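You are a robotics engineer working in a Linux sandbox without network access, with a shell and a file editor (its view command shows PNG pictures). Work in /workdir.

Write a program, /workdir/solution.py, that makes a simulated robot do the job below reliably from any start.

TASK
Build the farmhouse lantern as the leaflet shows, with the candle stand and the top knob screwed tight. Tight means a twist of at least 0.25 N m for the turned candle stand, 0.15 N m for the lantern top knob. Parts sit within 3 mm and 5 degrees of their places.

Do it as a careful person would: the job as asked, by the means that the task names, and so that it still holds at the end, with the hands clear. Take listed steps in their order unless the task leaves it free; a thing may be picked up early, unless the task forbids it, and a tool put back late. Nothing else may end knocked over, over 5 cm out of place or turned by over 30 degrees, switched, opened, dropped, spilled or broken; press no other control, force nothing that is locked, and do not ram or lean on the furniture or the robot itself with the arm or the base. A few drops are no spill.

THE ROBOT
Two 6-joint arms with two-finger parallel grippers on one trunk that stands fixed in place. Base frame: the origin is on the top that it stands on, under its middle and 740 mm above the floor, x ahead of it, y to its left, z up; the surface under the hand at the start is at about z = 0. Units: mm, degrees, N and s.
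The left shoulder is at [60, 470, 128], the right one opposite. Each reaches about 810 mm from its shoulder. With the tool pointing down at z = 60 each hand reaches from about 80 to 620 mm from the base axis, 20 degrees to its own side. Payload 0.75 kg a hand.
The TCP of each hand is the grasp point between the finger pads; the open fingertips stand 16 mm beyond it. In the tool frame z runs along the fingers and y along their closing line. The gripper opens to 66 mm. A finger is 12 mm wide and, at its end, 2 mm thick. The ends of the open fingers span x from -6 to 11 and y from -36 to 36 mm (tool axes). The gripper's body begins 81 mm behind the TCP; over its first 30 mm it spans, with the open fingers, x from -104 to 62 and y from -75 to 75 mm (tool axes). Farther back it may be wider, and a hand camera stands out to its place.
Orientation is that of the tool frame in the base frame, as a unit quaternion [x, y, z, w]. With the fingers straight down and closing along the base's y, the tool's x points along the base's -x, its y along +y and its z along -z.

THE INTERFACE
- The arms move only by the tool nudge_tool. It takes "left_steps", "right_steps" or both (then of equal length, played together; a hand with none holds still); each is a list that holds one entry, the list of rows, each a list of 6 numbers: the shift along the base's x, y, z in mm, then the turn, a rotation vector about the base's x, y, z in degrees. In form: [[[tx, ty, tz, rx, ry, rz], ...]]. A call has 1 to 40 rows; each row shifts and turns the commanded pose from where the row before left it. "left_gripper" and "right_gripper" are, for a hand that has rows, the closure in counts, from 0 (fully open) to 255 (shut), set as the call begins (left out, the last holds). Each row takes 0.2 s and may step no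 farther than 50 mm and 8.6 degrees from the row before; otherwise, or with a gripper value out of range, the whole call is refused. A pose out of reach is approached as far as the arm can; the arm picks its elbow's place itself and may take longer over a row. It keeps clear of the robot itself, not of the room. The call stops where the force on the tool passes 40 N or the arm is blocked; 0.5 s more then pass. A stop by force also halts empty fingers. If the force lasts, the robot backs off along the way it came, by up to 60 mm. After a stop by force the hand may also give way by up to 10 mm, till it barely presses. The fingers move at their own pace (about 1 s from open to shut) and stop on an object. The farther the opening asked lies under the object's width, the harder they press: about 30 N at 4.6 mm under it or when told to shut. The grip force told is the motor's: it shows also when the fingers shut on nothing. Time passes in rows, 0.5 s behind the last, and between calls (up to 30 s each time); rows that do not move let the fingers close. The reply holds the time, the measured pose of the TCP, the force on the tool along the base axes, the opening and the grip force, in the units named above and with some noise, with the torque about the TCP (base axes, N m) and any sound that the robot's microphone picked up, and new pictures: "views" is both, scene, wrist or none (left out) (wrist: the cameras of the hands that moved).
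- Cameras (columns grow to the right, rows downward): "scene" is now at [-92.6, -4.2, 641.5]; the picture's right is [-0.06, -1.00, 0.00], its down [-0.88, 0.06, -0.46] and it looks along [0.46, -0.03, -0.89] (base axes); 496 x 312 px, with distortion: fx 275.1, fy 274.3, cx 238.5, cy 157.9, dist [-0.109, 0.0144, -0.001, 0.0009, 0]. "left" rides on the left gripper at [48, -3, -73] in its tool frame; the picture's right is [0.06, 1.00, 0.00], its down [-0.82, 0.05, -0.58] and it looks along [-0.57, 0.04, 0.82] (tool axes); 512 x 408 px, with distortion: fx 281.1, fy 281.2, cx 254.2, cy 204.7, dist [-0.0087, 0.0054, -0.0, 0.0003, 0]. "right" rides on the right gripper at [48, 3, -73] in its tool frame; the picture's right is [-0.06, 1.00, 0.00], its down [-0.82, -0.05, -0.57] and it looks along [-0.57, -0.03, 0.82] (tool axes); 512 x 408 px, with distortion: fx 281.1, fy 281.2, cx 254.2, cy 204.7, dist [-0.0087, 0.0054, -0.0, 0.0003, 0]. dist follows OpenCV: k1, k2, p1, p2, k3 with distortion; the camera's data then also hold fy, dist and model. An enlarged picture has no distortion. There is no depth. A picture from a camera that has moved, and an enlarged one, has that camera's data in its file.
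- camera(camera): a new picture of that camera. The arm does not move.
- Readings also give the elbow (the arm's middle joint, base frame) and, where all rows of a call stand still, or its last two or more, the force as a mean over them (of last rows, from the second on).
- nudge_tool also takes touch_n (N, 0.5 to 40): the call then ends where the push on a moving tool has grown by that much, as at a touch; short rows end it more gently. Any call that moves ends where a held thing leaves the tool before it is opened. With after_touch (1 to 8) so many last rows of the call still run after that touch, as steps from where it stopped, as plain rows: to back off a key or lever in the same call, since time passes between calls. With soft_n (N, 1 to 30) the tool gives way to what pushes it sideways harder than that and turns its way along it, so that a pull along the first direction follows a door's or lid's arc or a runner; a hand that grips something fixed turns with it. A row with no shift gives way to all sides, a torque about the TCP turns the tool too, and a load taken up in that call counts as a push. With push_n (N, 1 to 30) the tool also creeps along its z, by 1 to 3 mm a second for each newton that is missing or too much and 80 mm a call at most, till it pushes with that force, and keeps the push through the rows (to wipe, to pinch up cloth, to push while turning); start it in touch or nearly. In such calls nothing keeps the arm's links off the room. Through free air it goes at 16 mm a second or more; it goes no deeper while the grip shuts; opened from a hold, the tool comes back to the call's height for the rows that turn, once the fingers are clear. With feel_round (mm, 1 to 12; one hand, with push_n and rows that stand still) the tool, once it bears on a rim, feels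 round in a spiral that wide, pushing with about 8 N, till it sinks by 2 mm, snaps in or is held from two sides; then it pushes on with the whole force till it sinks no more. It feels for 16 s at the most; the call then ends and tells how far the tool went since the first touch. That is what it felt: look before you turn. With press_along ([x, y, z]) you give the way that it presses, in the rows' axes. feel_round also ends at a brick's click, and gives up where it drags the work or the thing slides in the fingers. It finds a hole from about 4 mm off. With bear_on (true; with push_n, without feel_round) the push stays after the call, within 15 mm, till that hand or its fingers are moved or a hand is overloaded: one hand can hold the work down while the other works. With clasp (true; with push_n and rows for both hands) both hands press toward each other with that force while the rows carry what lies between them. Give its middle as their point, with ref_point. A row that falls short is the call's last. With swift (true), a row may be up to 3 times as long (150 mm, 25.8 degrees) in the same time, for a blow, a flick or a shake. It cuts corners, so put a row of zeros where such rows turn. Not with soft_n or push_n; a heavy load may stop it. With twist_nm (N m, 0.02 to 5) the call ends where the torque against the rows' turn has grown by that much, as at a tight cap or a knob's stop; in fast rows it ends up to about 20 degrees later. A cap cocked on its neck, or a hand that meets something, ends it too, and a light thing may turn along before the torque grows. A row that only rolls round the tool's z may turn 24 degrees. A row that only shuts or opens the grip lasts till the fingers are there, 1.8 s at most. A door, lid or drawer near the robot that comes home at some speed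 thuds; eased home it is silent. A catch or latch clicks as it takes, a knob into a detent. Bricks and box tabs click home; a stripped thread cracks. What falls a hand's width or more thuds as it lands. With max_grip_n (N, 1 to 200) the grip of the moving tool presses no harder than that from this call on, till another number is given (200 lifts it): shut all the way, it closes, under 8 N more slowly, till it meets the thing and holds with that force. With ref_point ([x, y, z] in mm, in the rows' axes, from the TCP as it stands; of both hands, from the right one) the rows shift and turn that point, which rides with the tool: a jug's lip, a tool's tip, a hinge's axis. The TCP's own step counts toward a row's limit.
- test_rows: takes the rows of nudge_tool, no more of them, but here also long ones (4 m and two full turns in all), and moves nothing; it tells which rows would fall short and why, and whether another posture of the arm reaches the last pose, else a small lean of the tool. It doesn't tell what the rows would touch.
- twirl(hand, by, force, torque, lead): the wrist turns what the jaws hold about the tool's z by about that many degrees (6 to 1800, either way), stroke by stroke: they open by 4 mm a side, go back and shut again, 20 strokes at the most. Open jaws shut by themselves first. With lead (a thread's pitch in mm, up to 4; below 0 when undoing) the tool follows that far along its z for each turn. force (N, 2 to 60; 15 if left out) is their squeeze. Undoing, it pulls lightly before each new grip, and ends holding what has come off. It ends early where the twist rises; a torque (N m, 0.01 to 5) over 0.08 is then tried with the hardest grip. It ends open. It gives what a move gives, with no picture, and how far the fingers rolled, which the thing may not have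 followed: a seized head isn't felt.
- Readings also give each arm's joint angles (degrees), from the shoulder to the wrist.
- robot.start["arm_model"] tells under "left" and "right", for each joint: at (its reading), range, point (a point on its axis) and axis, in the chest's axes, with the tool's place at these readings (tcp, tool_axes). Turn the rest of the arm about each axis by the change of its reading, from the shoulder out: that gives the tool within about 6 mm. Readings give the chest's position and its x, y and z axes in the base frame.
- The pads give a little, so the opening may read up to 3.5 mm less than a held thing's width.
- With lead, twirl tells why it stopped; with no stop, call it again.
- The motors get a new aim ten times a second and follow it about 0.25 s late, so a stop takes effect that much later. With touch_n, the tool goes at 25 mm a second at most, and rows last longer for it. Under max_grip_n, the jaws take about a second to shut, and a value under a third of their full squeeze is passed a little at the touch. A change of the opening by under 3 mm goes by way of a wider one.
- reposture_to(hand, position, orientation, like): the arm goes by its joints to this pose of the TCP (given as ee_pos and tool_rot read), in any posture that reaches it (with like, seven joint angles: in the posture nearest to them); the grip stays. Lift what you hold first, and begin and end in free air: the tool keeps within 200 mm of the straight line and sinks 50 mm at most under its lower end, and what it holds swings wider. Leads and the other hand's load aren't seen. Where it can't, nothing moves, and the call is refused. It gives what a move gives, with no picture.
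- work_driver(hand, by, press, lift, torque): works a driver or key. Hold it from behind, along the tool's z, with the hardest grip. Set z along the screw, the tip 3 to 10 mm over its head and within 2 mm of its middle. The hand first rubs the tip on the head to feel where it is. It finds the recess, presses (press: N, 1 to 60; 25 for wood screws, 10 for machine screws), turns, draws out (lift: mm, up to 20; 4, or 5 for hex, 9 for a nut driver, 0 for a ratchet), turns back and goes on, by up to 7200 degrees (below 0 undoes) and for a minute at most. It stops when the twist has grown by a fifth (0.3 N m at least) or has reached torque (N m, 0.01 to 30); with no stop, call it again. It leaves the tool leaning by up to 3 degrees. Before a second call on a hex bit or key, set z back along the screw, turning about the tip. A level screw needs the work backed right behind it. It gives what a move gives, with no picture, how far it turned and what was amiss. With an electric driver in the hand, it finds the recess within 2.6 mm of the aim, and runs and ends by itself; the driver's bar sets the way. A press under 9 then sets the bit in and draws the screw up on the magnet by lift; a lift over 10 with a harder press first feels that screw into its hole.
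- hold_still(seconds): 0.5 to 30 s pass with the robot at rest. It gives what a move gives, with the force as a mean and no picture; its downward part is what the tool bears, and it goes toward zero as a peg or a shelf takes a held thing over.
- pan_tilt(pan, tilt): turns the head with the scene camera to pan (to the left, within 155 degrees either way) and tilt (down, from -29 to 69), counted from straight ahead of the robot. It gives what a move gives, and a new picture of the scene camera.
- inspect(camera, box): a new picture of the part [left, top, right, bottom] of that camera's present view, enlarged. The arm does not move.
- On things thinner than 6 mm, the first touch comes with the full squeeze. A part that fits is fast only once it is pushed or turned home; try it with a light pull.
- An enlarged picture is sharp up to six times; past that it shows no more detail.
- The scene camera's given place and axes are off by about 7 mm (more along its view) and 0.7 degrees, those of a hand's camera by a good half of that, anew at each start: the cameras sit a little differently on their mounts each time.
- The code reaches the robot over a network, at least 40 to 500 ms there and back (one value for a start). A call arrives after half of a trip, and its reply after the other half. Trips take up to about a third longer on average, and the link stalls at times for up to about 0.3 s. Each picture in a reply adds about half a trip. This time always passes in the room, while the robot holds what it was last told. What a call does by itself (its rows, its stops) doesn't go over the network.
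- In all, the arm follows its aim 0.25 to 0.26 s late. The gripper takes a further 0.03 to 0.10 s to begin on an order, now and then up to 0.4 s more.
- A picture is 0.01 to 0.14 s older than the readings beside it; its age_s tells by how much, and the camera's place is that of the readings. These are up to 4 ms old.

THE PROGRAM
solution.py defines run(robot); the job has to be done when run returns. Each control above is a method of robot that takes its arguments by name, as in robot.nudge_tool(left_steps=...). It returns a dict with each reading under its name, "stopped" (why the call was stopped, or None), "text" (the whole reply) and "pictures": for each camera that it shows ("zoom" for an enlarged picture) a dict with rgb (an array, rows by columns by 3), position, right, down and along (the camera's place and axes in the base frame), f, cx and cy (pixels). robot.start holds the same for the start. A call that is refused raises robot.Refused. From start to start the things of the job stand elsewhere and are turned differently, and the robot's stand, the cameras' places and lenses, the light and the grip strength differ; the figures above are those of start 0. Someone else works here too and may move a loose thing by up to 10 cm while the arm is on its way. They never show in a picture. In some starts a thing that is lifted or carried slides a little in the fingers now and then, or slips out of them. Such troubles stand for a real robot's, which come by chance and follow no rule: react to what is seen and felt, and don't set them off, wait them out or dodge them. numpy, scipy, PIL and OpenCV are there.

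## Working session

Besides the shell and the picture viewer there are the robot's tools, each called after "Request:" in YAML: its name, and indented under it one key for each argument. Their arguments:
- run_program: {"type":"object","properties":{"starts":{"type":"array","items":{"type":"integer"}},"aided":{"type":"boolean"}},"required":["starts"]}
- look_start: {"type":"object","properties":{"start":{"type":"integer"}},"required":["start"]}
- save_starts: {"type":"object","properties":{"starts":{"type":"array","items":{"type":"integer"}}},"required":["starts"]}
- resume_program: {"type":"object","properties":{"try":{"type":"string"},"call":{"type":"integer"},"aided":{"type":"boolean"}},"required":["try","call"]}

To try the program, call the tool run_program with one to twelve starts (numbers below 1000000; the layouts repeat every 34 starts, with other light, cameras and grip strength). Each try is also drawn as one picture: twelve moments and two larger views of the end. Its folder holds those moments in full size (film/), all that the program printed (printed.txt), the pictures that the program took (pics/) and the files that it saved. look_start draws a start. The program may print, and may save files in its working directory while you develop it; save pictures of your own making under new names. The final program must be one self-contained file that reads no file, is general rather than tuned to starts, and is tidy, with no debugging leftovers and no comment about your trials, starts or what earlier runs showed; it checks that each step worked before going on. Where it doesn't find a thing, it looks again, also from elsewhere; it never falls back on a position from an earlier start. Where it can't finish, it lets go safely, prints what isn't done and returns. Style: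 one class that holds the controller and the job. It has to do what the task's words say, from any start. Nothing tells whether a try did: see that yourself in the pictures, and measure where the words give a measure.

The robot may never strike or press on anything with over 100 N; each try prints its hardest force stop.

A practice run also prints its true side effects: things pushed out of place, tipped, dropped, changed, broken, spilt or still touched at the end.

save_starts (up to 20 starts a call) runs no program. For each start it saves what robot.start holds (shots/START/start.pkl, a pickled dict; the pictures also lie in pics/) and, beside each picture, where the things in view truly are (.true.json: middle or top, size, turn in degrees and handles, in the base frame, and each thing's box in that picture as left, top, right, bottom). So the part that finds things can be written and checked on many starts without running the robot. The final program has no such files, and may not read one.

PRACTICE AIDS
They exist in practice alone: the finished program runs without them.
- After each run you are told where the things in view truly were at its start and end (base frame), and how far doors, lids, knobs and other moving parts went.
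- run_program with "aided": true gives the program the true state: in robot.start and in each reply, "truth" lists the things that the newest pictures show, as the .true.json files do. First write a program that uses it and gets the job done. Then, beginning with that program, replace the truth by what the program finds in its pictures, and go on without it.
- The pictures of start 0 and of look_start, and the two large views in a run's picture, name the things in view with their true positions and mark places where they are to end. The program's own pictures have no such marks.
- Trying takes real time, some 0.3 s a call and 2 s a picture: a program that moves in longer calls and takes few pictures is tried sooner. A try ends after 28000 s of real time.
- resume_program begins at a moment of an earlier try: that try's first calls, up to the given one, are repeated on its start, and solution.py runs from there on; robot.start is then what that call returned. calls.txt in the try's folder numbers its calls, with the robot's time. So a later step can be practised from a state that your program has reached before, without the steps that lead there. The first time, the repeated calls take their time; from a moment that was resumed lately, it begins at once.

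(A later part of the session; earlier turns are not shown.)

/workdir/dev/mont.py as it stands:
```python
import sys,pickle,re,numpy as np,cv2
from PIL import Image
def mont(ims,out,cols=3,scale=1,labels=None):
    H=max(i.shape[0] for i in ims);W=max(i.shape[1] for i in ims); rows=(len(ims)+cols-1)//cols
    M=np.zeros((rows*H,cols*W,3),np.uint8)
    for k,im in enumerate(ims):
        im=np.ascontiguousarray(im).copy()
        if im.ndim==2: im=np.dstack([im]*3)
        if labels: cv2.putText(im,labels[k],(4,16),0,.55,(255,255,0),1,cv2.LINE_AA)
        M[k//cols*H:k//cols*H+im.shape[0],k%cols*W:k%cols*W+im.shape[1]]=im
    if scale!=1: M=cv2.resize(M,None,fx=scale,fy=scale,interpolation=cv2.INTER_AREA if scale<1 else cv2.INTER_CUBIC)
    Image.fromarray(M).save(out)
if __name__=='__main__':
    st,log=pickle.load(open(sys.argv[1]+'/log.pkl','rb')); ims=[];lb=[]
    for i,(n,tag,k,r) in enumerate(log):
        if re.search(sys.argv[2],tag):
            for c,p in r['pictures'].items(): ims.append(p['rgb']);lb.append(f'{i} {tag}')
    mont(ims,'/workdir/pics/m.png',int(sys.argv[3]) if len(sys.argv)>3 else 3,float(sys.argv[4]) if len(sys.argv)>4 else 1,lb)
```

```bash
cd /workdir && cat src/f_steps.py && cat dev/x4.py && cat build.py
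```

```text
    # ------------------------------------------------------------ picking up

    def pick_costs(self, arm, body):
        """The cost of each grasp on the body."""
        hands = body.pose @ grasps(body.name)[0]
        costs = self.costs(arm, [hands, backed(hands, 30), backed(hands, STANDOFF)], opening_for(body.name, 9),
                           close=[body] + self.built, ground=self.ground(body.place))
        return costs + arm.strain(arm.joints_for(shifted(hands, 30 * UP))) / 2

    def put_costs(self, arm, body, seat, hands):
        hands = seat @ hands
        return self.costs(arm, [hands, backed(hands, 40), shifted(hands, (PARTS[body.name].clear + 12) * UP)],
                          opening_for(body.name, 5), close=self.built, without=[body], ground=0)

    def best_carry(self, body, seats):
        """The cheapest way to take a body to one of the seats: cost, arm, grasp and seat."""
        best = (np.inf, None, None, None)
        hands, drawbacks = grasps(body.name)
        for arm in self.arms:
            picks = self.pick_costs(arm, body)
            kinds = np.flatnonzero(np.isfinite(picks).any(axis=0))
            for seat in seats if len(kinds) else ():
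                puts = self.put_costs(arm, body, seat.pose, hands[:, kinds])
                costs = (picks.min(axis=0) + drawbacks)[kinds] + 1.5 * puts.min(axis=0)
                kind = kinds[costs.argmin()]
                if costs.min() < best[0]:
                    best = (costs.min(), arm, hands[picks[:, kind].argmin(), kind], seat)
        return best

    def sight_part(self, arm, body, reach, earlier=()):
        """Measures a part from the hand that is about to take it, with any earlier views of it. Returns the view."""
        view, before = self.picture_of(arm.camera, [body], reach + 4), body.pose
        body.pivot = body.shape.middle
        outline = self.fit_anew([(view, body)], body, [reach, reach, 2.5, 0.5, 0.5, 4], reach, 4)[0]
        if outline.support < 0.35 or outline.strength < 0.12:
            body.pose = before
            raise Mishap(f"the {body.name} is not where it was")
        view.camera = Node(arm.name, arm.camera.pose)
        if earlier:
            self.fit([(each, body) for each in (view, *earlier)], {body: [2, 2, 2, 0.5, 0.5, 2]}, widths=(1, 0.6, 0.35))
        return view

    def sight_load(self, arm):
        """Measures how the part sits in the fingers."""
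        view = self.picture_of(arm.camera, [arm.load], 6)
        self.fit_anew([(view, arm.load)], arm.load, IN_HAND, 3)
        return view

    def take(self, arm, body, grasp, stages=((STANDOFF, 20), (24, 4))):
        """Shuts the fingers on a part. On the way it looks at each stage: from how far back, and how far round."""
        views = []
        self.travel(arm, arm.joints_for(backed(body.pose @ grasp, stages[0][0])), opening_for(body.name, 9))
        for distance, reach in stages:
            if views:
                self.settle(arm, backed(body.pose @ grasp, distance), 2.5)
            views.append(self.sight_part(arm, body, reach, views))
        self.settle(arm, body.pose @ grasp, 1.5)
        self.grip(arm, 0)
        if not PARTS[body.name].width - 6 < arm.opening < PARTS[body.name].width + 3:
            raise Mishap(f"the fingers did not get hold of the {body.name}")

    def pick(self, arm, body, grasp):
        arm.bias = np.zeros(6)
        self.take(arm, body, grasp)
        body.attach(arm.hand)
        body.pivot = apply(grasp, PAD)
        body.local = shifted(body.local, [0, -apply(body.local, body.pivot)[1], 0])
        arm.load = body
        self.glide(arm, shifted(arm.hand.pose, 30 * UP))
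        self.sight_load(arm)

    # ------------------------------------------------------------ putting in place

    def seats(self, name):
        """The places where a part may go next, each riding on what carries it."""
        part = PARTS[name]
        if name != "rib":
            return [Node(name, frame(part.seat * UP), parent=self.part(part.support))]
        seats = [Node(name, pose @ frame([MORTISE_RADIUS, 0, part.seat]), parent=self.floor)
                 for pose in turned(range(0, 360, 90))]
        return [seat for seat in seats if all(np.linalg.norm(seat.place - rib.place) > 30 for rib in self.ribs)]

    def observe(self, arm, body, spread):
        """Measures the hand and a part against what has been built, with the hand's camera and the scene camera."""
        reckoned, high = arm.hand.pose, self.part("block")
        near = self.sight_load(arm) if body is arm.load else self.picture_of(arm.camera, [body], 8)
        below = [high] if high else [self.floor] + self.ribs
        wide = self.picture_of(arm.camera, below, 20 if high else 6)
        scene = Node("scene", self.scene.pose)
        far = self.picture(scene, np.vstack([apply(body.pose, body.shape.corners), body.place - 40 * UP]), 25)
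        others = [other for other in self.built if other is not body]
        self.fit([(wide, other) for other in others if other.name not in ("dish", "chimney")],
                 {arm.hand: HAND_SPREAD}, widths=(4, 2.5, 1.2))
        free = {arm.hand: HAND_SPREAD, body: spread, scene: [1, 1, 1, 0.1, 0.1, 0.1]}
        free.update({other: WOBBLE[other.name] for other in others if other.name in WOBBLE})
        outlines = self.fit([(view, other) for view in (near, wide, far) for other in others + [body]], free,
                            widths=(1.5, 0.8, 0.4))
        arm.bias = arm.bias + step_between(reckoned, arm.hand.pose)
        return outlines

    def holding(self, arm, seat, height, offset=(0, 0)):
        """The hand's pose that has its load that high over a seat."""
        return seat.pose @ frame([*offset, height]) @ inverse(arm.load.local)

    def hover(self, arm, seat, height, within, offset=(0, 0)):
        self.settle(arm, self.holding(arm, seat, height, offset), within, arm.load.local[:3, 3])

    def lower(self, arm, seat, height, speed, offset=(0, 0)):
        """Lowers the load to that height over its seat, and tells the height that it has reached."""
        self.glide(arm, self.holding(arm, seat, height, offset), speed, pressing=True)
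        self.sight_load(arm)
        return apply(inverse(seat.pose), arm.load.place)[2]

    def enter(self, arm, seat):
        """Brings the load over its seat, turned as suits the arm best, and into its guide."""
        body, part = arm.load, PARTS[arm.load.name]
        depth = min(part.entry - THREAD * (body.name in SCREWS) + 3, 12)
        turns = turned(range(0, 360, {"rib": 360, "block": 90}.get(body.name, 10)))
        costs = self.put_costs(arm, body, seat.pose, turns @ inverse(body.local))
        if not np.isfinite(costs).any():
            raise Mishap(f"the {body.name} cannot be put in place as it is held")
        seat.local = seat.local @ turns[costs.argmin()]
        arm.bias = np.zeros(6)
        self.travel(arm, arm.joints_for(self.holding(arm, seat, part.clear + 12)))
        self.observe(arm, body, IN_HAND)
        for attempt in range(8):
            offset = level(137 * attempt)[:2] * (attempt > 1)
            self.hover(arm, seat, part.entry + 5, 2.0)
            self.observe(arm, body, IN_HAND)
            self.hover(arm, seat, part.entry + 3, 1.0, offset)
            if self.lower(arm, seat, part.entry - depth, 0.06, offset) < part.entry + 1 - depth / 2:
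                return
            self.glide(arm, shifted(arm.pose_at(arm.aim), (depth + 5) * UP))
        raise Mishap(f"the {body.name} does not go in")

    def release(self, arm, body, distance=40):
        self.grip(arm, opening_for(body.name, 5))
        self.glide(arm, backed(arm.hand.pose, distance))

    def put(self, arm, seat):
        body, rest = arm.load, THREAD * (arm.load.name in SCREWS)
        self.enter(arm, seat)
        for depth in (3, 7):
            if self.lower(arm, seat, rest - depth, 0.15) < rest + 2:
                break
        else:
            raise Mishap(f"the {body.name} does not go home")
        arm.load = None
        body.parent, body.local = seat.parent, shifted(seat.local, rest * UP)
        body.pivot = 10 * UP
        self.loose.remove(body)
        self.built.append(body)
        self.release(arm, body)
        self.check(arm, body, seat)

    def check(self, arm, body, seat):
        self.observe(arm, body, [1, 1, 2, 2, 2, 2])
        return apply(inverse(seat.pose), body.place)

    # ------------------------------------------------------------ turning

    def swing(self, arm, axis, angle, weight, speed, shift=np.zeros(3), **options):
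        """Turns the hand clockwise about an upright axis that rides on it, while it presses down with that force."""
        shares, start = np.linspace(0, 1, int(angle / 5) + 2), arm.pose_at(arm.aim)
        path = arm.joints_for(shifted(swung(start, apply(start, axis), -angle * shares), shares[:, None] * shift))
        fine = (np.abs(np.diff(path, axis=0, prepend=path[:1])) < 25) & (path > arm.LOW - 4) & (path < arm.HIGH + 4)
        path = path[np.logical_and.accumulate(fine.all(axis=1))]
        if len(path) < 2:
            raise Mishap(f"the {arm.name} hand cannot turn from there")
        path = arm.paced(path, speed)
        return self.drive({arm: np.vstack([path[:1], arm.bearing(path, weight)])}, pressing=True, **options)

    def best_stroke(self, body, wanted):
        """The arm and the grasp that can turn a screwed part farthest toward the wanted angle, and how far that is."""
        hands = frame(PARTS[body.name].grip * UP, tool(0, np.arange(0, 81, 10))) @ frame(-PAD * UP)
        hands = turned(range(0, -360, -10))[:, None] @ hands
        poses, opening = body.pose @ hands, opening_for(body.name, 9)
        best = (-np.inf, None, None, 0)
        for arm in self.arms:
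            starts, costs = (self.costs(arm, [poses, backed(poses, 30)], opening, close=self.built, without=ignored)
                             for ignored in ([body], self.built))
            joints = arm.joints_for(poses)
            smooth = np.abs(np.roll(joints, -1, axis=0) - joints).max(axis=2) < 22
            for first, kind in np.argwhere(starts < 3.5):
                run = np.roll(costs[:, kind], -first)
                count = np.argmin(np.r_[(run[1:] < 3.5) & np.roll(smooth[:, kind], -first)[:-1], False])
                angle = min(10 * count, wanted)
                worth = angle - 10 * (run[:int(angle / 10) + 1].mean() + starts[first, kind]) - 5 * kind
                if count > 3 and worth > best[0]:
                    best = (worth, arm, hands[first, kind], angle)
        if best[1] is None:
            raise Mishap(f"no hand can turn the {body.name}")
        return best[1:]

    def take_to_turn(self, body, wanted):
        """Takes hold of a screwed part. Returns the arm, the part's axis in the hand, and how far the hand can turn."""
        arm, grasp, angle = self.best_stroke(body, wanted)
        seated = body.local
        try:
            self.take(arm, body, grasp, [(30, 5)])
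            return arm, apply(inverse(arm.hand.pose), body.place) * [1, 0, 1], angle
        finally:
            body.local = seated

    def stroke(self, body):
        """Turns a screwed part on by one stroke, and tells how far the lantern's floor has turned along."""
        twist, weight = SCREWS[body.name]
        arm, axis, angle = self.take_to_turn(body, 360)
        before = self.floor.pose
        if self.swing(arm, axis, angle - 12, weight, 1.3, twist_nm=twist):
            self.swing(arm, axis, 15, weight, 0.25)
        self.release(arm, body, 30)
        self.look_at_floor()
        return abs(step_between(before, self.floor.pose)[5])

    def screw(self, body):
        self.berth = self.floor.place
        for _ in range(40):
            if self.stroke(body) > 6:
                body.local = frame(PARTS[body.name].seat * UP)
                return
        raise Mishap(f"the {body.name} does not come tight")

    def turn_floor(self, wanted):
        """Turns the lantern clockwise by its candle stand, which that keeps tight."""
        stand = self.part("stand")
        arm, axis, angle = self.take_to_turn(stand, wanted)
        before, shift = arm.hand.pose, np.clip(self.berth - self.floor.place, -15, 15)
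        self.swing(arm, axis, angle, 1.0, 0.7, shift)
        self.floor.pose = frame(apply(arm.hand.pose, axis) * [1, 1, 0],
                                rot_z(step_between(before, arm.hand.pose)[5]) @ self.floor.pose[:3, :3])
        self.release(arm, stand, 45)
        self.look_at_floor()

    def best_turn(self, rib):
        """How far the lantern should be turned clockwise for the rib to go in with ease."""
        own, seats, costs = self.floor.pose, self.seats("rib"), {}
        for angle in range(0, 360, 15):
            if min(costs.values(), default=np.inf) > 2.5 + angle / 90:
                self.floor.pose = swung(own, own[:3, 3], [-angle])[0]
                costs[angle] = self.best_carry(rib, seats)[0] + 2 * (angle > 0) + angle / 90
        self.floor.pose = own
        return min(costs, key=costs.get)
def carry(b,name):
    for _ in range(3):
      try:
        d=min([x for x in b.loose if x.name==name],key=lambda x:x.place[1]); b.look_at_floor()
        while name=='rib' and (w:=b.best_turn(d)): b.turn_floor(w)
        c,arm,g,seat=b.best_carry(d,b.seats(name)); b.pick(arm,d,g); b.put(arm,seat); return d
      except Mishap as e:
        if 'slipped' not in str(e): raise
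        b.grip(arm,66); b.glide(arm,shifted(arm.hand.pose,60*UP)); b.travel(arm,arm.home); b.resurvey()
def main(b):
    b.berth=b.floor.place; b.part('chimney').local=frame(47.3*UP)
    for i in range(4): carry(b,'rib'); checkpoint(b,'rib')
    TAP.say(_raw('rib'))
    for n in('block','roof','ring','bead','knob'):
        d=carry(b,n); checkpoint(b,n)
    b.screw(d); checkpoint(b,'done')
import sys,glob
s=''.join(open(f).read() for f in sorted(glob.glob('/workdir/src/*.py')))
if sys.argv[1]!='final':
    s+=open('/workdir/dev/harness.py').read()+'\nRESUME=%r\n'%((sys.argv[2],int(sys.argv[3])) if len(sys.argv)>2 else None,)+open('/workdir/dev/'+sys.argv[1]+'.py').read()
open('/workdir/solution.py','w').write(s); compile(s,'s','exec')
```

```bash
cd /workdir && cat dev/harness.py dev/lib.py dev/replay.py dev/tr.sh dev/ov.py
```

```text
# ================================================================ development harness
import os, pickle, time, sys, glob, traceback
np.set_printoptions(precision=1, suppress=True, linewidth=200)
_NAMES={'lantern floor':'floor','small glass dish':'dish','flameless votive':'votive','glass chimney':'chimney','lantern rib':'rib','lantern crown block':'block','tin lantern roof':'roof','boxwood ring':'ring','large spacer bead':'bead','turned candle stand':'stand','lantern top knob':'knob','lantern rib tray':'tray','lantern parts tray':'tray','lantern leaflet':'leaflet'}
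class _P(pickle.Pickler):
    def persistent_id(s,o):
        if isinstance(o,type) and o.__name__ in('Node','Arm','View'): return ('c',o.__name__)
        if isinstance(o,(Lathe,Solid)): return ('s',next((k for k,v in SHAPES.items() if v is o),None))
class _U(pickle.Unpickler):
    def persistent_load(s,p): return globals()[p[1]] if p[0]=='c' else SHAPES.get(p[1])
def _draw(view,outs):
    im=view.rgb.copy()
    for o in outs:
        if not len(o.points): continue
        px=view.project(apply(o.body.pose,o.points))[0] if not hasattr(o,'px') else o.px
        for (u,v),w in zip(px,o.w): cv2.circle(im,(int(u*16),int(v*16)),11,(0,255,0) if w>.3 else (255,0,0),-1,cv2.LINE_AA,4)
    return im
class Tap:
    def __init__(s,robot,n=0):
        s.r=robot; s.start=robot.start; s.n=n; s.f=open('log.pkl','wb'); s.t=robot.start.get('time_s',0); s.truth={}; s.ov={}; s.last=robot.start
        s.out=open('trace.txt','w'); os.makedirs('ov',exist_ok=True); s.dump('start',{},robot.start); s.t0=time.time(); s.b=None
    def dump(s,name,k,r):
        q=dict(r); q['pictures']={c:{**p,'rgb':cv2.imencode('.png',p['rgb'],[cv2.IMWRITE_PNG_COMPRESSION,1])[1]} for c,p in r['pictures'].items()}
        pickle.dump((s.n,name,k,q),s.f); s.f.flush()
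        seen={}
        for o in r.get('truth') or []: seen.setdefault(_NAMES.get(o['name'],o['name']),[]).append(o)
        s.truth.update(seen)
    def say(s,*a): print('%4d %5.0fs'%(s.n,s.t),*a,file=s.out,flush=True)
    def flush(s):
        for v,outs in s.ov.items(): cv2.imwrite('ov/%04d.jpg'%getattr(v,'n',s.n),_draw(v,list(outs.values())[-14:])[...,::-1],[cv2.IMWRITE_JPEG_QUALITY,92])
        s.ov={}
    def __getattr__(s,name):
        if name=='Refused': return s.r.Refused
        def f(**k):
            if name!='inspect': s.flush()
            r=getattr(s.r,name)(**k); s.n+=1; s.t=r.get('time_s',s.t); s.dump(name,k,r)
            if 'left_ee_pos' in r: s.last=r
            extra=[l for l in r['text'].split('\n') if not l.startswith(('left','right','time_s','chest','head','truth'))]
            if name!='inspect' and (r['stopped'] or extra): s.say('   !!',name,'|'.join(extra).replace('; the commanded pose is now the measured one','')[:300])
            return r
        return f
_fit=fit
def fit(pairs,free,*a,**k):
    outs=_fit(pairs,free,*a,**k)
    for o in outs:
        if len(o.points):
            o.px=o.view.project(apply(o.body.pose,o.points))[0]; o.w=o.misses(.5)[1] if o.found is not None else np.zeros(len(o.px))
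            TAP.ov.setdefault(o.view,{})[o.body]=o
    TAP.outs=outs
    return outs
_vinit=View.__init__
def _vi(s,*a): _vinit(s,*a); s.n=TAP.n
View.__init__=_vi
def _short(a):
    if isinstance(a,(Arm,Node)): return a.name
    if isinstance(a,np.floating): return '%.2f'%a
    if isinstance(a,np.ndarray): return str(a[:3,3]) if a.shape==(4,4) else str(a) if a.size<=8 else 'arr'
    if isinstance(a,(list,tuple)): return '('+','.join(map(_short,a[:6]))+')'
    if isinstance(a,float): return '%.2f'%a
    if isinstance(a,(View,dict,Outline)): return '.'
    return str(a)[:30]
def _sup(): return ' '.join('%s:%s %.2f/%d'%(o.view.camera.name[0],o.body.name[:3],o.support,len(o.points)) for o in TAP.outs if len(o.points)>15)
def _true(b):
    "true offset of a body's box middle from the floor's axis, against the believed one"
    T=TAP.truth
    if b.name not in T or 'floor' not in T: return ''
    c=b.shape.corners; m=apply(b.pose,(c.min(0)+c.max(0))/2)-TAP.b.floor.place
    o=min(T[b.name],key=lambda o:np.linalg.norm(np.array(o['centre'])-np.array(T['floor'][0]['centre'])*[1,1,0]-m))
    return 'rel %s true %s tilt %.1f/%s yaw %s'%(m,np.array(o['centre'])-np.array(T['floor'][0]['centre'])*[1,1,0],lean_of(b.pose),o['tilt'],o['yaw'])
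def _trace(name,after=None):
    f=getattr(LanternBuilder,name,None)
    if f is None: return
    def g(s,*a,**k):
        t=time.process_time(); n=TAP.n; pre={x:x.local for x in s.bodies}
        try: r=f(s,*a,**k)
        except Mishap as e: TAP.say(name,*map(_short,a),'MISHAP',e); raise
        if name=='best_carry' and sys._getframe(1).f_code.co_name=='best_turn': return r
        TAP.say(name,*map(_short,a[:4]),'->',_short(r) if r is not None and name not in('observe',) else '','[%d calls %.1fs]'%(TAP.n-n,time.process_time()-t),after(s,a,r,pre) if after else '')
        return r
    setattr(LanternBuilder,name,g)
def _mv(b,pre): return step_between(pre[b]@frame(b.pivot),b.local@frame(b.pivot)) if b in pre else ''
_trace('travel',lambda s,a,r,p:a[0].joints)
_trace('settle',lambda s,a,r,p:step_between(a[1],a[0].hand.pose))
_trace('sight_floor',lambda s,a,r,p:(step_between(a[0].hand.pose,r) if r is not None else '',_sup()))
_trace('sight_part',lambda s,a,r,p:'moved %s %s like %.2f'%(_mv(a[1],p),_sup(),s.likeness(TAP.outs[0])))
_trace('sight_load',lambda s,a,r,p:'moved %s %s w %.1f'%(_mv(a[0].load,p),_sup(),a[0].opening))
_trace('observe',lambda s,a,r,p:'bias %s body %s\n             %s\n             %s'%(a[0].bias,_mv(a[1],p),_sup(),_true(a[1])))
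_trace('lower',lambda s,a,r,p:'xy %s F %s %s'%(apply(inverse(a[1].pose),a[0].load.place)[:2],a[0].force,_true(a[0].load)))
_trace('grip',lambda s,a,r,p:(a[0].opening,a[0].squeeze))
_trace('swing',lambda s,a,r,p:'%s %s F %s T %s'%(a[0].joints,a[0].hand.place,a[0].force,(a[0].torque*100).round()))
_trace('turn_floor',lambda s,a,r,p:'%s floor %s'%(_raw('stand'),_raw('floor')))
_trace('stroke',lambda s,a,r,p:'%s floor %s'%(_raw(a[0].name),_raw('floor')))
_trace('look_at_floor',lambda s,a,r,p:'%s %.1f %s'%(s.floor.place[:2],heading_of(s.floor.pose[:3,0]),_sup()))
def _raw(n): return ' '.join('%s y%s t%s'%(o['centre'],o['yaw'],o['tilt']) for o in TAP.truth.get(n,[]))
for _n in('survey','best_carry','best_stroke','best_turn','check','pick','put','screw','relocate','calibrate_cameras','resurvey','mount','recover'): _trace(_n)
def checkpoint(b,tag):
    with open('ck_%04d.pkl'%TAP.n,'wb') as f: _P(f).dump({k:v for k,v in b.__dict__.items() if k!='robot'})
    TAP.say('==== CHECKPOINT',tag,'real %.0fs'%(time.time()-TAP.t0))
def run(robot):
    global TAP
    TAP=Tap(robot,RESUME[1] if RESUME else 0)
    if RESUME:
        b=LanternBuilder.__new__(LanternBuilder); b.__dict__=_U(open('/workdir/runs/%s/ck_%04d.pkl'%RESUME,'rb')).load(); b.robot=TAP
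        for a in b.arms: a.hand.shape=hand_shape(round(a.opening))
    else: b=LanternBuilder(TAP)
    TAP.b=b
    try: main(b)
    except Exception as e: print("EXC",repr(e)); TAP.say(traceback.format_exc()[-1500:])
    finally: TAP.flush(); TAP.say('END real %.0fs cpu %.0fs'%(time.time()-TAP.t0,time.process_time()))
import os
os.environ["OMP_NUM_THREADS"]=os.environ["OPENBLAS_NUM_THREADS"]="1"
import glob,pickle,sys
exec(compile("".join(open(_f).read() for _f in sorted(glob.glob("/workdir/src/*.py"))),"/workdir/dev/all.py","exec"))
from mont import mont
np.set_printoptions(precision=2,suppress=True,linewidth=170)
def campose(p): 
    R=np.c_[p['right'],p['down'],p['along']]; u,s,v=np.linalg.svd(R); return frame(p['position'],u@v)
def load(run,start='*'):
    return pickle.load(open(glob.glob(f'/workdir/runs/{run:03d}_start{start}/log.pkl')[0],'rb'))
def tagged(log,tag):
    return [r for n,t,k,r in log if t==tag and r['pictures']][0]
def mkview(r,cam=None):
    p=list(r['pictures'].values())[0]; return View(p,cam or Node('cam',campose(p)))
def draw(view,outs,k=1,gam=1):
    im=cv2.resize(view.rgb,None,fx=k,fy=k,interpolation=cv2.INTER_CUBIC)
    if gam!=1: im=(255*(im/255.)**gam).astype(np.uint8)
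    for o in outs:
        if o.view is not view or not len(o.points): continue
        px=view.project(apply(o.body.pose,o.points))[0]
        w=o.misses(.5)[1] if o.found is not None else np.ones(len(px))
        for (u,v),ww in zip((px+.5)*k-.5,w): cv2.circle(im,(int(u*16),int(v*16)),14,(0,255,0) if ww>.3 else (255,0,0),-1,cv2.LINE_AA,4)
    return im
def shapefit(make,p0,sig,items,rounds=(1.5,1,.6,.4,.3,.3),verbose=True):
    "items: (view, body, free). Refits the shape's parameters along with the poses."
    p0=np.array(p0,float); p=p0.copy(); sig=np.broadcast_to(np.array(sig,float),p.shape); act=np.flatnonzero(sig>0)
    def edges_like(ref,shape,eye):
        def cp(a,b):
            for k in('ring','ring_angle','side','side_share','line','share'):
                if hasattr(a,k): setattr(b,k,getattr(a,k))
            for x,y in zip(getattr(a,'turned',[]),getattr(b,'turned',[])): cp(x,y)
        cp(ref,shape); return shape.edges(eye)[0]
    for w in rounds:
        sh=make(p); alts=[make(p+np.eye(len(p))[j]*.02) for j in act]; outs=[]
        n=len(act)+6*len(items); A=np.zeros((n,n)); b=np.zeros(n)
        A[range(len(act)),range(len(act))]=1/sig[act]**2; b[:len(act)]=-(p-p0)[act]/sig[act]**2
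        for i,(v,body,fr) in enumerate(items):
            body.shape=sh; o=fit([(v,body)],{body:fr},widths=(w,))[0]; o=Outline(v,body); o.search(2*w); outs.append(o)
            m,wt=o.misses(w); P,ways=o.gradients(); eye=apply(inverse(body.pose),v.camera.place); J=np.zeros((len(m),n))
            for j,a in enumerate(alts): J[:,j]=((edges_like(sh,a,eye)[o.index]-o.points)@body.pose[:3,:3].T*ways).sum(1)/.02
            s=len(act)+6*i; J[:,s:s+6]=np.c_[ways,np.radians(np.cross(P-body.place,ways))]
            wt=wt/(.15**2+(.5/o.scale)**2)*.3; A+=(J.T*wt)@J; b+=J.T@(wt*m); A[range(s,s+6),range(s,s+6)]+=1/np.array(fr,float)**2
        d=np.linalg.solve(A,b); p[act]+=d[:len(act)]
        for i,(v,body,fr) in enumerate(items): body.pose=stepped(body.pose,d[len(act)+6*i:][:6])
    sd=np.zeros(len(p)); sd[act]=np.sqrt(np.diag(np.linalg.inv(A)))[:len(act)]
    outs=[]
    for v,body,fr in items: body.shape=make(p); outs+=fit([(v,body)],{body:fr},widths=(.35,))
    if verbose: print(p,'\n sd',sd,'\n support',[round(o.support,2) for o in outs])
    return p,outs
def undist(p):
    if 'dist' not in p: return p
    K=np.array([[p['f'],0,p['cx']],[0,p['fy'],p['cy']],[0,0,1]]); K2=K.copy(); K2[1,1]=p['f']
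    q=dict(p); q['rgb']=cv2.undistort(p['rgb'],K,np.array(p['dist']),None,K2); return q
def toolpose(r,h): return frame(r[h+'_ee_pos'],Rotation.from_quat(r[h+'_tool_rot']).as_matrix())
def mount(r,h): return inverse(toolpose(r,h))@campose(r['pictures'][h])
class Lines:
    def __init__(s,sh): s.edges=sh.edges
    def hides(s,P,e): return np.zeros(len(P),bool)
def rundir(run): return glob.glob('/workdir/runs/%03d_start%s'%(int(str(run).split('_')[0]),(str(run).split('_')+['*'])[1]))[0]
class Log(dict):
    def __init__(s,run):
        s.dir=rundir(run); f=open(s.dir+'/log.pkl','rb')
        while 1:
            try: n,name,k,r=pickle.load(f)
            except EOFError: break
            s[n]=(name,k,r)
    def reply(s,n):
        r=dict(s[n][2]); r['pictures']={c:{**p,'rgb':cv2.imdecode(p['rgb'],1)} for c,p in r['pictures'].items()}; return r
    def pic(s,n): return list(s.reply(n)['pictures'].values())[0]
class _U(pickle.Unpickler):
    def persistent_load(s,p): return globals()[p[1]] if p[0]=='c' else SHAPES.get(p[1])
def restore(run,n,k='ck'):
    b=LanternBuilder.__new__(LanternBuilder); b.__dict__=_U(open(rundir(run)+'/%s_%04d.pkl'%(k,n),'rb')).load()
    for a in b.arms: a.hand.shape=hand_shape(round(a.opening))
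    return b

class Fake:
    "gives the logged replies from call n on"
    def __init__(s,L,n): s.L,s.n=L,n-1
    def __getattr__(s,name):
        def f(**k):
            s.n+=1; assert s.L[s.n][0]==name,(s.n,name); return s.L.reply(s.n)
        return f
def truth(L,n,name): return [(o['centre'],o['yaw'],o['tilt']) for o in L[n][2].get('truth',[]) if name in o['name'] and 'tray' not in o['name']]
# replay.py RUN n n n : runs the try's own solution.py on its logged replies and saves the state just BEFORE call n as rk_n.pkl
import os,sys,glob,pickle,cv2,tempfile
os.environ["OMP_NUM_THREADS"]=os.environ["OPENBLAS_NUM_THREADS"]="1"
a=sys.argv[1].split('_'); d=glob.glob('/workdir/runs/%03d_start%s'%(int(a[0]),(a+['*'])[1]))[0]; want=set(map(int,sys.argv[2:]))
f=open(d+'/log.pkl','rb')
def nxt():
    n,name,k,r=pickle.load(f); r['pictures']={c:{**p,'rgb':cv2.imdecode(p['rgb'],1)} for c,p in r['pictures'].items()}; return n,name,r
G={'__name__':'sol'}; os.chdir(tempfile.mkdtemp()); exec(compile(open(d+'/solution.py').read(),'sol','exec'),G)
G['Tap'].dump=lambda s,name,k,r:None; G['Tap'].flush=lambda s:None; G['checkpoint']=lambda *a:None
class R:
    Refused=type('Refused',(Exception,),{})
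    def __getattr__(s,name):
        def g(**k):
            n,nm,r=nxt(); assert nm==name,(n,nm,name)
            if n in want:
                with open(d+'/rk_%04d.pkl'%n,'wb') as o: G['_P'](o).dump({k:v for k,v in G['TAP'].b.__dict__.items() if k!='robot'})
                if n==max(want): os._exit(0)
            return r
        return g
r=R(); r.start=nxt()[2]; G['run'](r); print(open('trace.txt').read()[-600:])
#!/bin/bash
# tr.sh RUN pattern [from to] : filtered trace
f=$(ls -d /workdir/runs/$(printf %03d $((10#${1%%_*})))_start${2:-*} | head -1)/trace.txt
awk -v a=${4:-0} -v b=${5:-99999} '{ if ($2 ~ /s$/ && $1+0>0) n=$1+0; if (n>=a && n<=b) print }' $f | grep -E "$3" | sed -E 's/\[[0-9]+ calls [0-9.]+s\]//; s/ +/ /g; s/\(3,0.70,3,2,5,2\)//; s/\(1,1,2,2,2,2\)//' | cut -c1-${W:-210}
from lib import *
run=rundir(sys.argv[1]); raw='raw' in sys.argv or 'enh' in sys.argv; ns=[int(a) for a in sys.argv[2:] if a.isdigit()]; sc=([float(a) for a in sys.argv[2:] if '.' in a]+[1])[0]
L=Log(sys.argv[1])
ims=[cv2.imread(f'{run}/ov/{n:04d}.jpg')[...,::-1] if not raw and os.path.exists(f'{run}/ov/{n:04d}.jpg') else L.pic(n)['rgb'] for n in ns]
if 'enh' in sys.argv: ims=[np.clip((i-np.percentile(i,25)*.7)*255/(np.percentile(i,93)-np.percentile(i,25)*.7),0,255).astype(np.uint8) for i in ims]
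mont(ims,'/workdir/pics/m.png',min(len(ims),3) if len(ims)!=4 else 2,sc,[str(n) for n in ns])
```

```bash
cd /workdir && W=260 dev/tr.sh 17 9 'lower|check|MISHAP|sight_load|pick|sight_part|grip|best_carry|turn_floor|!!' 342 450; ls runs/017_start9 runs/016_start9 | head -60
```

```text
 343 699s best_carry rib (rib,rib,rib,rib) -> (4.44,left,[-2.3 -6.9 50. ],rib) 
 346 715s sight_part left rib 20 () -> . moved [-2.3 -0.1 0. -0. 0.1 -0. ] l:rib 0.92/184 like 0.54
 348 717s sight_part left rib 4 (.) -> . moved [ 2. 0.3 2.4 -0.3 -0.6 0.3] l:rib 0.97/117 like 0.56
 350 721s grip left 0 -> (12.8, 32.0)
 352 723s sight_load left -> . moved [ 1.3 -1.3 0. 2.1 -0.5 2. ] l:rib 0.99/96 w 12.8
 352 723s pick left rib [-2.3 -6.9 50. ] -> 
 354 733s sight_load left -> . moved [-4. 0.2 -2.2 -1.9 7.4 0.6] l:rib 0.98/87 w 12.3
 358 736s sight_load left -> . moved [-1.3 -0. 0. -0.5 0.3 -0.4] l:rib 0.97/89 w 12.3
 363 742s sight_load left -> . moved [ 1.4 0.1 -0.6 -1.7 2. 0.4] l:rib 0.95/83 w 12.4
 363 742s lower left rib 11 0.06 -> 19.64 xy [ 0.8 -2.1] F [-2.7 3.9 8.6] rel [ -7. -48.1 126.1] true [ -6. -48. 126.] tilt 1.7/1 yaw -97.0
 366 746s sight_load left -> . moved [ 0.6 0.1 0.7 0. -0.3 -0. ] l:rib 0.99/89 w 12.3
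 374 756s sight_load left -> . moved [ 0.3 0. 0. -0.4 0.9 0.4] l:rib 0.98/88 w 12.4
 374 756s lower left rib 11 0.06 -> 19.81 xy [ 0.7 -0.8] F [-2.3 6. 4.9] rel [ -6.8 -47. 126. ] true [ -6. -47. 126.] tilt 0.6/1 yaw -97.0
 377 760s sight_load left -> . moved [-1.6 -0.2 -1.2 -0.1 0.3 -0.7] l:rib 0.97/87 w 12.4
 385 770s sight_load left -> . moved [ 2.1 0.1 -0.3 -1.2 1.1 -0.4] l:rib 0.96/78 w 12.3
 385 770s lower left rib 11 0.06 -> 11.60 xy [ 0.6 -2.2] F [0.8 1. 1.3] rel [ -7.3 -45.9 117.6] true [ -7. -45. 118.] tilt 1.1/1 yaw -97.0
 387 773s sight_load left -> . moved [ 1.6 0.1 0.5 -0.2 0. 0.2] l:rib 0.97/67 w 12.4
 387 773s lower left rib -3.00 0.15 -> -2.26 xy [ 0.6 -2. ] F [-1.7 0.2 2. ] rel [ -8.8 -46.5 104. ] true [ -8. -45. 106.] tilt 0.4/1 yaw -98.0
 388 774s grip left 22.40 -> (22.2, 0.1)
 392 776s check left rib rib -> [0.4 0.1 0.9] 
 395 795s sight_part left stand 5 () -> . moved [ 1.9 -0.4 0.9 -0.4 -0.4 0. ] l:sta 0.94/261 like 0.35
 397 800s grip left 0 -> (56.3, 31.7)
 399 805s grip left 66 -> (66.0, 0.0)
 401 807s turn_floor 45 -> [291.0, 44.0, 60.0] y44.0 t0 floor [291.0, 44.0, 22.0] y38.0 t0
 401 807s best_carry rib (rib,rib,rib) -> (2.58,left,[-9.3 -9.2 77. ],rib) 
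 403 815s sight_part left rib 20 () -> . moved [-2.6 -0.3 0.5 0.3 -0. 0.1] l:rib 0.93/168 like 0.57
 405 818s sight_part left rib 4 (.) -> . moved [ 2.3 0.6 1.1 -0.4 -0.5 0.4] l:rib 0.90/165 like 0.51
 407 822s grip left 0 -> (12.0, 31.8)
 409 824s sight_load left -> . moved [ 0. -0.6 0.5 1.2 0.2 -1.8] l:rib 0.89/132 w 12.0
 409 824s pick left rib [-9.3 -9.2 77. ] -> 
 412 834s sight_load left -> . moved [-0. 0.3 0.1 -4.8 2.1 -0.7] l:rib 0.94/135 w 11.9
 416 837s sight_load left -> . moved [-0.1 0.3 -0.4 -1.3 1. -0.1] l:rib 0.93/135 w 11.9
 421 843s sight_load left -> . moved [ 1.6 -0.1 0.1 -0.2 1.9 -1. ] l:rib 0.92/120 w 11.9
 421 843s lower left rib 11 0.06 -> 19.87 xy [-0.1 -1.9] F [-0.2 2.5 11.2] rel [-26.6 35.2 125.4] true [-27. 34. 128.] tilt 1.3/4 yaw 125.0
 424 847s sight_load left -> . moved [-0.3 0. 0.3 -0.2 0. 0.1] l:rib 0.92/125 w 11.9
 430 855s sight_load left -> . moved [ 1. -0.1 -0.2 -0.7 2. 0.1] l:rib 0.94/126 w 11.9
 430 855s lower left rib 11 0.06 -> 18.73 xy [-0.1 -2.4] F [-0.3 1.3 7. ] rel [-28.1 36.1 124.7] true [-27. 35. 128.] tilt 1.4/3 yaw 125.0
 433 859s sight_load left -> . moved [-1. -0.2 -1.4 2.1 -2.4 -0.4] l:rib 0.88/109 w 11.9
 440 868s sight_load left -> . moved [-2.8 0.3 2.2 -1.8 1. -0.2] l:rib 0.96/118 w 11.9
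 440 868s lower left rib 11 0.06 -> 20.66 xy [-1.4 -1.4] F [-2.8 2.3 4.9] rel [-27.3 35.5 126.8] true [-27. 36. 126.] tilt 1.1/2 yaw 126.0
 443 873s sight_load left -> . moved [-1.3 0.1 0.1 -0.3 -0. -0.1] l:rib 0.94/117 w 11.9
 448 879s sight_load left -> . moved [-0.4 0.3 0.1 -2.7 1. -1.1] l:rib 0.96/104 w 12.0
 448 879s lower left rib 11 0.06 -> 22.96 xy [ 0.1 -0.8] F [-1.5 3. 11.5] rel [-26.4 35.3 128.4] true [-27. 35. 128.] tilt 1.4/4 yaw 125.0
runs/016_start9:
calls.txt
ck_0111.pkl
ck_0286.pkl
ck_0314.pkl
ck_0342.pkl
ck_0421.pkl
ck_0449.pkl
film
film.png
log.pkl
ov
pics
printed.txt
rk_0351.pkl
rk_0429.pkl
solution.py
trace.txt

runs/017_start9:
calls.txt
ck_0392.pkl
film
film.png
log.pkl
ov
pics
printed.txt
rk_0352.pkl
rk_0408.pkl
solution.py
trace.txt
```

```bash
cd /workdir && python3 dev/ov.py 017_9 352 354 409 412 416 424 && ls start0/pics
```

```text
000_left.json
000_left.png
000_right.json
000_right.png
000_scene.json
000_scene.png
```

View /workdir/pics/m.png

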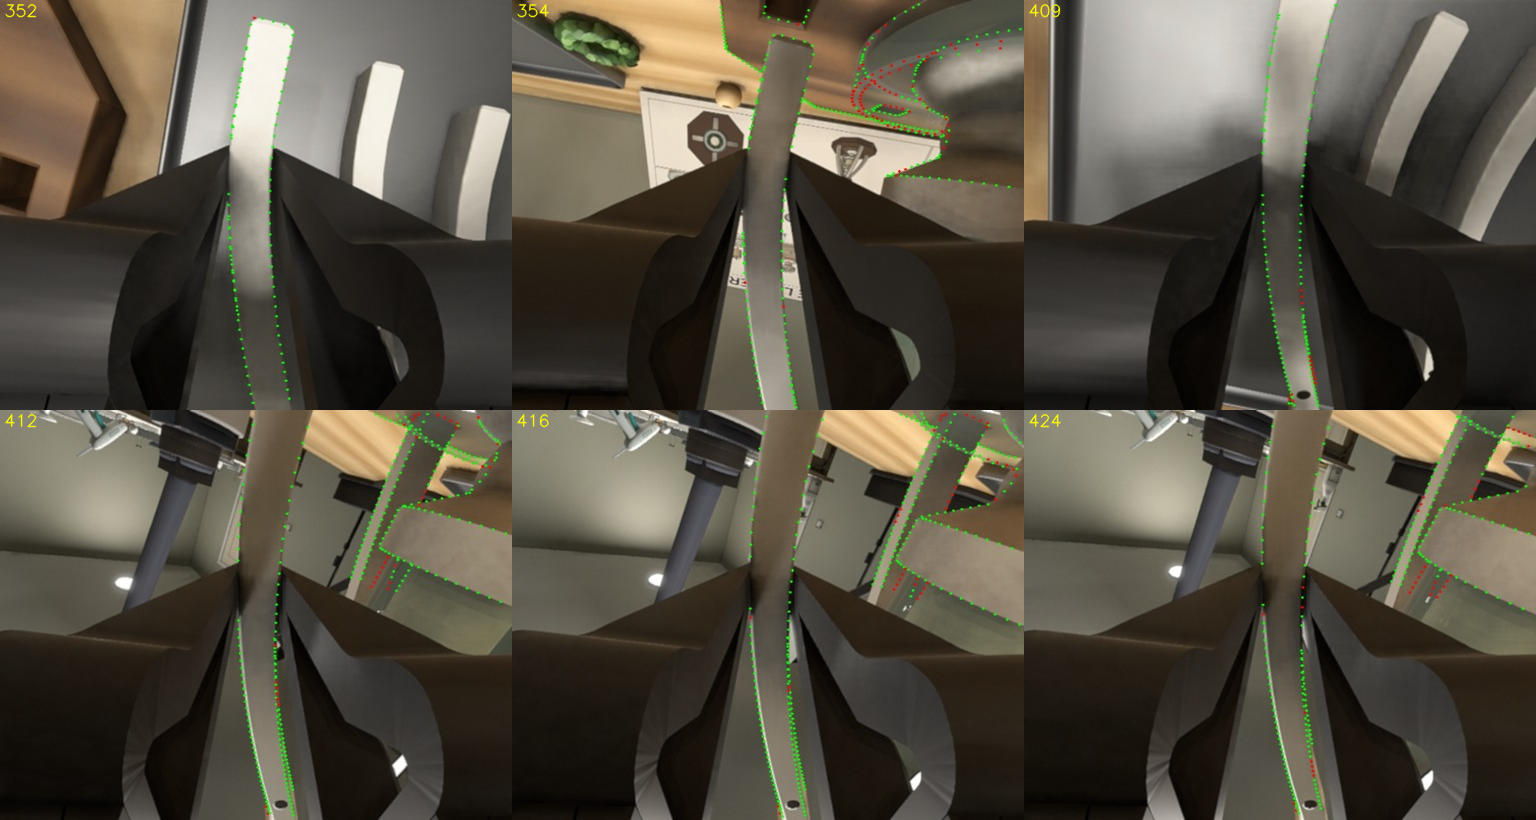

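```bash
cd /workdir && cat dev/p1.py dev/p2.py dev/t8.py
```

```text
# offline: rib feasibility per layout
from d4 import *
import json
def layout(k):
    st=pickle.load(open(f'/workdir/shots/{k}/start.pkl','rb')); b=LanternBuilder(type('R',(),{'start':st})); T={}
    for f in glob.glob(f'/workdir/shots/{k}/pics/*.true.json'):
        J=json.load(open(f)); J=J if isinstance(J,list) else J.get('things',J)
        for o in J: T[(o['name'],round(o['centre'][1]/20))]=o
    for o in T.values():
        n=NAMES[o['name']]; x=Node(n,truepose(n,o),SHAPES[n])
        if n=='floor': b.floor=x; b.built=[x]
        elif n in('tray','leaflet'): b.fixtures.append(x)
        else: b.loose.append(x)
    return b
def stack(b,names):
    for n in names:
        x=([y for y in b.loose if y.name==n] or [Node(n,frame(),SHAPES[n])])[0]; b.forget(x); P=PARTS[n]; x.pose=b.part(P.support).pose@frame(P.seat*UP); b.built.append(x)
if __name__=='__main__':
  for k in range(17):
    b=layout(k); stack(b,STEPS[:4]); ribs=[x for x in b.loose if x.name=='rib']; r=ribs[0]; t=time.time()
    M=b.floor.pose@turned([0,90,180,270])@frame([74,0,9]); pk=b.pick_costs(b.left,r,r.pose)[0]; dr=grasps('rib')[1]; out=[]
    for i in range(4):
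        a=(pk+1.5*b.put_costs(b.left,r,M[i])[0]+dr).min(); keep=list(b.built); b.built+=[Node('rib',M[j],SHAPES['rib']) for j in range(4) if j!=i]
        c=(pk+1.5*b.put_costs(b.left,r,M[i])[0]+dr).min(); e=[b.put_costs(x,r,M[i]).min() for x in b.arms]; b.built=keep; out.append('%4.0f: %4.1f %4.1f (%3.1f %3.1f)'%(heading_of(M[i][:3,0]),a,c,*e))
    print(k,b.floor.place[:2],' | '.join(out),'%.1fs'%(time.time()-t),len(b.fixtures),flush=True)
from p1 import *
H,dr=grasps('rib'); tab=np.array(list(itertools.product((42, 50, 60, 72, 90, 110), range(40, 131, 10), (0, 1)))); tab=np.vstack([tab,tab])
for k in map(int,sys.argv[1:]):
    b=layout(k); stack(b,STEPS[:4]); ribs=sorted([x for x in b.loose if x.name=='rib'],key=lambda r:r.place[1])
    pk=np.max([b.pick_costs(b.left,r)[0] for r in (ribs[0],ribs[-1])],axis=0); ok=np.flatnonzero(np.isfinite(pk)); out=[]; keep=list(b.built); best=(99,)
    for az in range(0,360,15):
        b.floor.pose=frame(b.floor.place,rot_z(az)); M=b.floor.pose@turned([0,90,180,270])@frame([74,0,6])
        b.built=keep+[Node('rib',M[j],SHAPES['rib']) for j in (1,2,3)]
        c=pk[ok]+dr[ok]+1.5*b.put_costs(b.left,ribs[0],M[0],H[:,ok])[0]; i=ok[c.argmin()]
        if np.isfinite(c.min()): out.append('%d:%.0f'%(az,c.min())); best=min(best,(round(c.min(),1),az,*map(int,tab[i]),int(i>=120),round(pk[i],1)))
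    print(k,b.floor.place[:2],'rib',ribs[0].place[:2],ribs[-1].place[1].round(),[float(x) for x in best],' '.join(out),flush=True)
from lib import *
import time
b=restore('016_9',342)
for i in range(4):
    d=min([x for x in b.loose if x.name=='rib'],key=lambda x:x.place[1]); t=time.time()
    while (w:=b.best_turn(d)):
        arm,g,ang=b.best_stroke(b.part('stand'),w); print(w,arm.name,180-lean_of(g),ang,time.time()-t); b.floor.pose=swung(b.floor.pose,b.floor.place,[-ang])[0]
    c,arm,g,seat=b.best_carry(d,b.seats('rib')); print(c,arm.name,180-lean_of(g),apply(g,PAD),heading_of(seat.pose[:3,0]),time.time()-t)
    b.loose.remove(d); d.parent,d.local=seat.parent,seat.local; b.built.append(d)
for n in STEPS[8:]:
    d=[x for x in b.loose if x.name==n][0]
    c,arm,g,seat=b.best_carry(d,b.seats(n)); print(n,c,arm and (arm.name,180-lean_of(g)))
    b.loose.remove(d); d.parent,d.local=seat.parent,seat.local; b.built.append(d)
arm,g,ang=b.best_stroke(d,360); print(arm.name,180-lean_of(g),ang)
```

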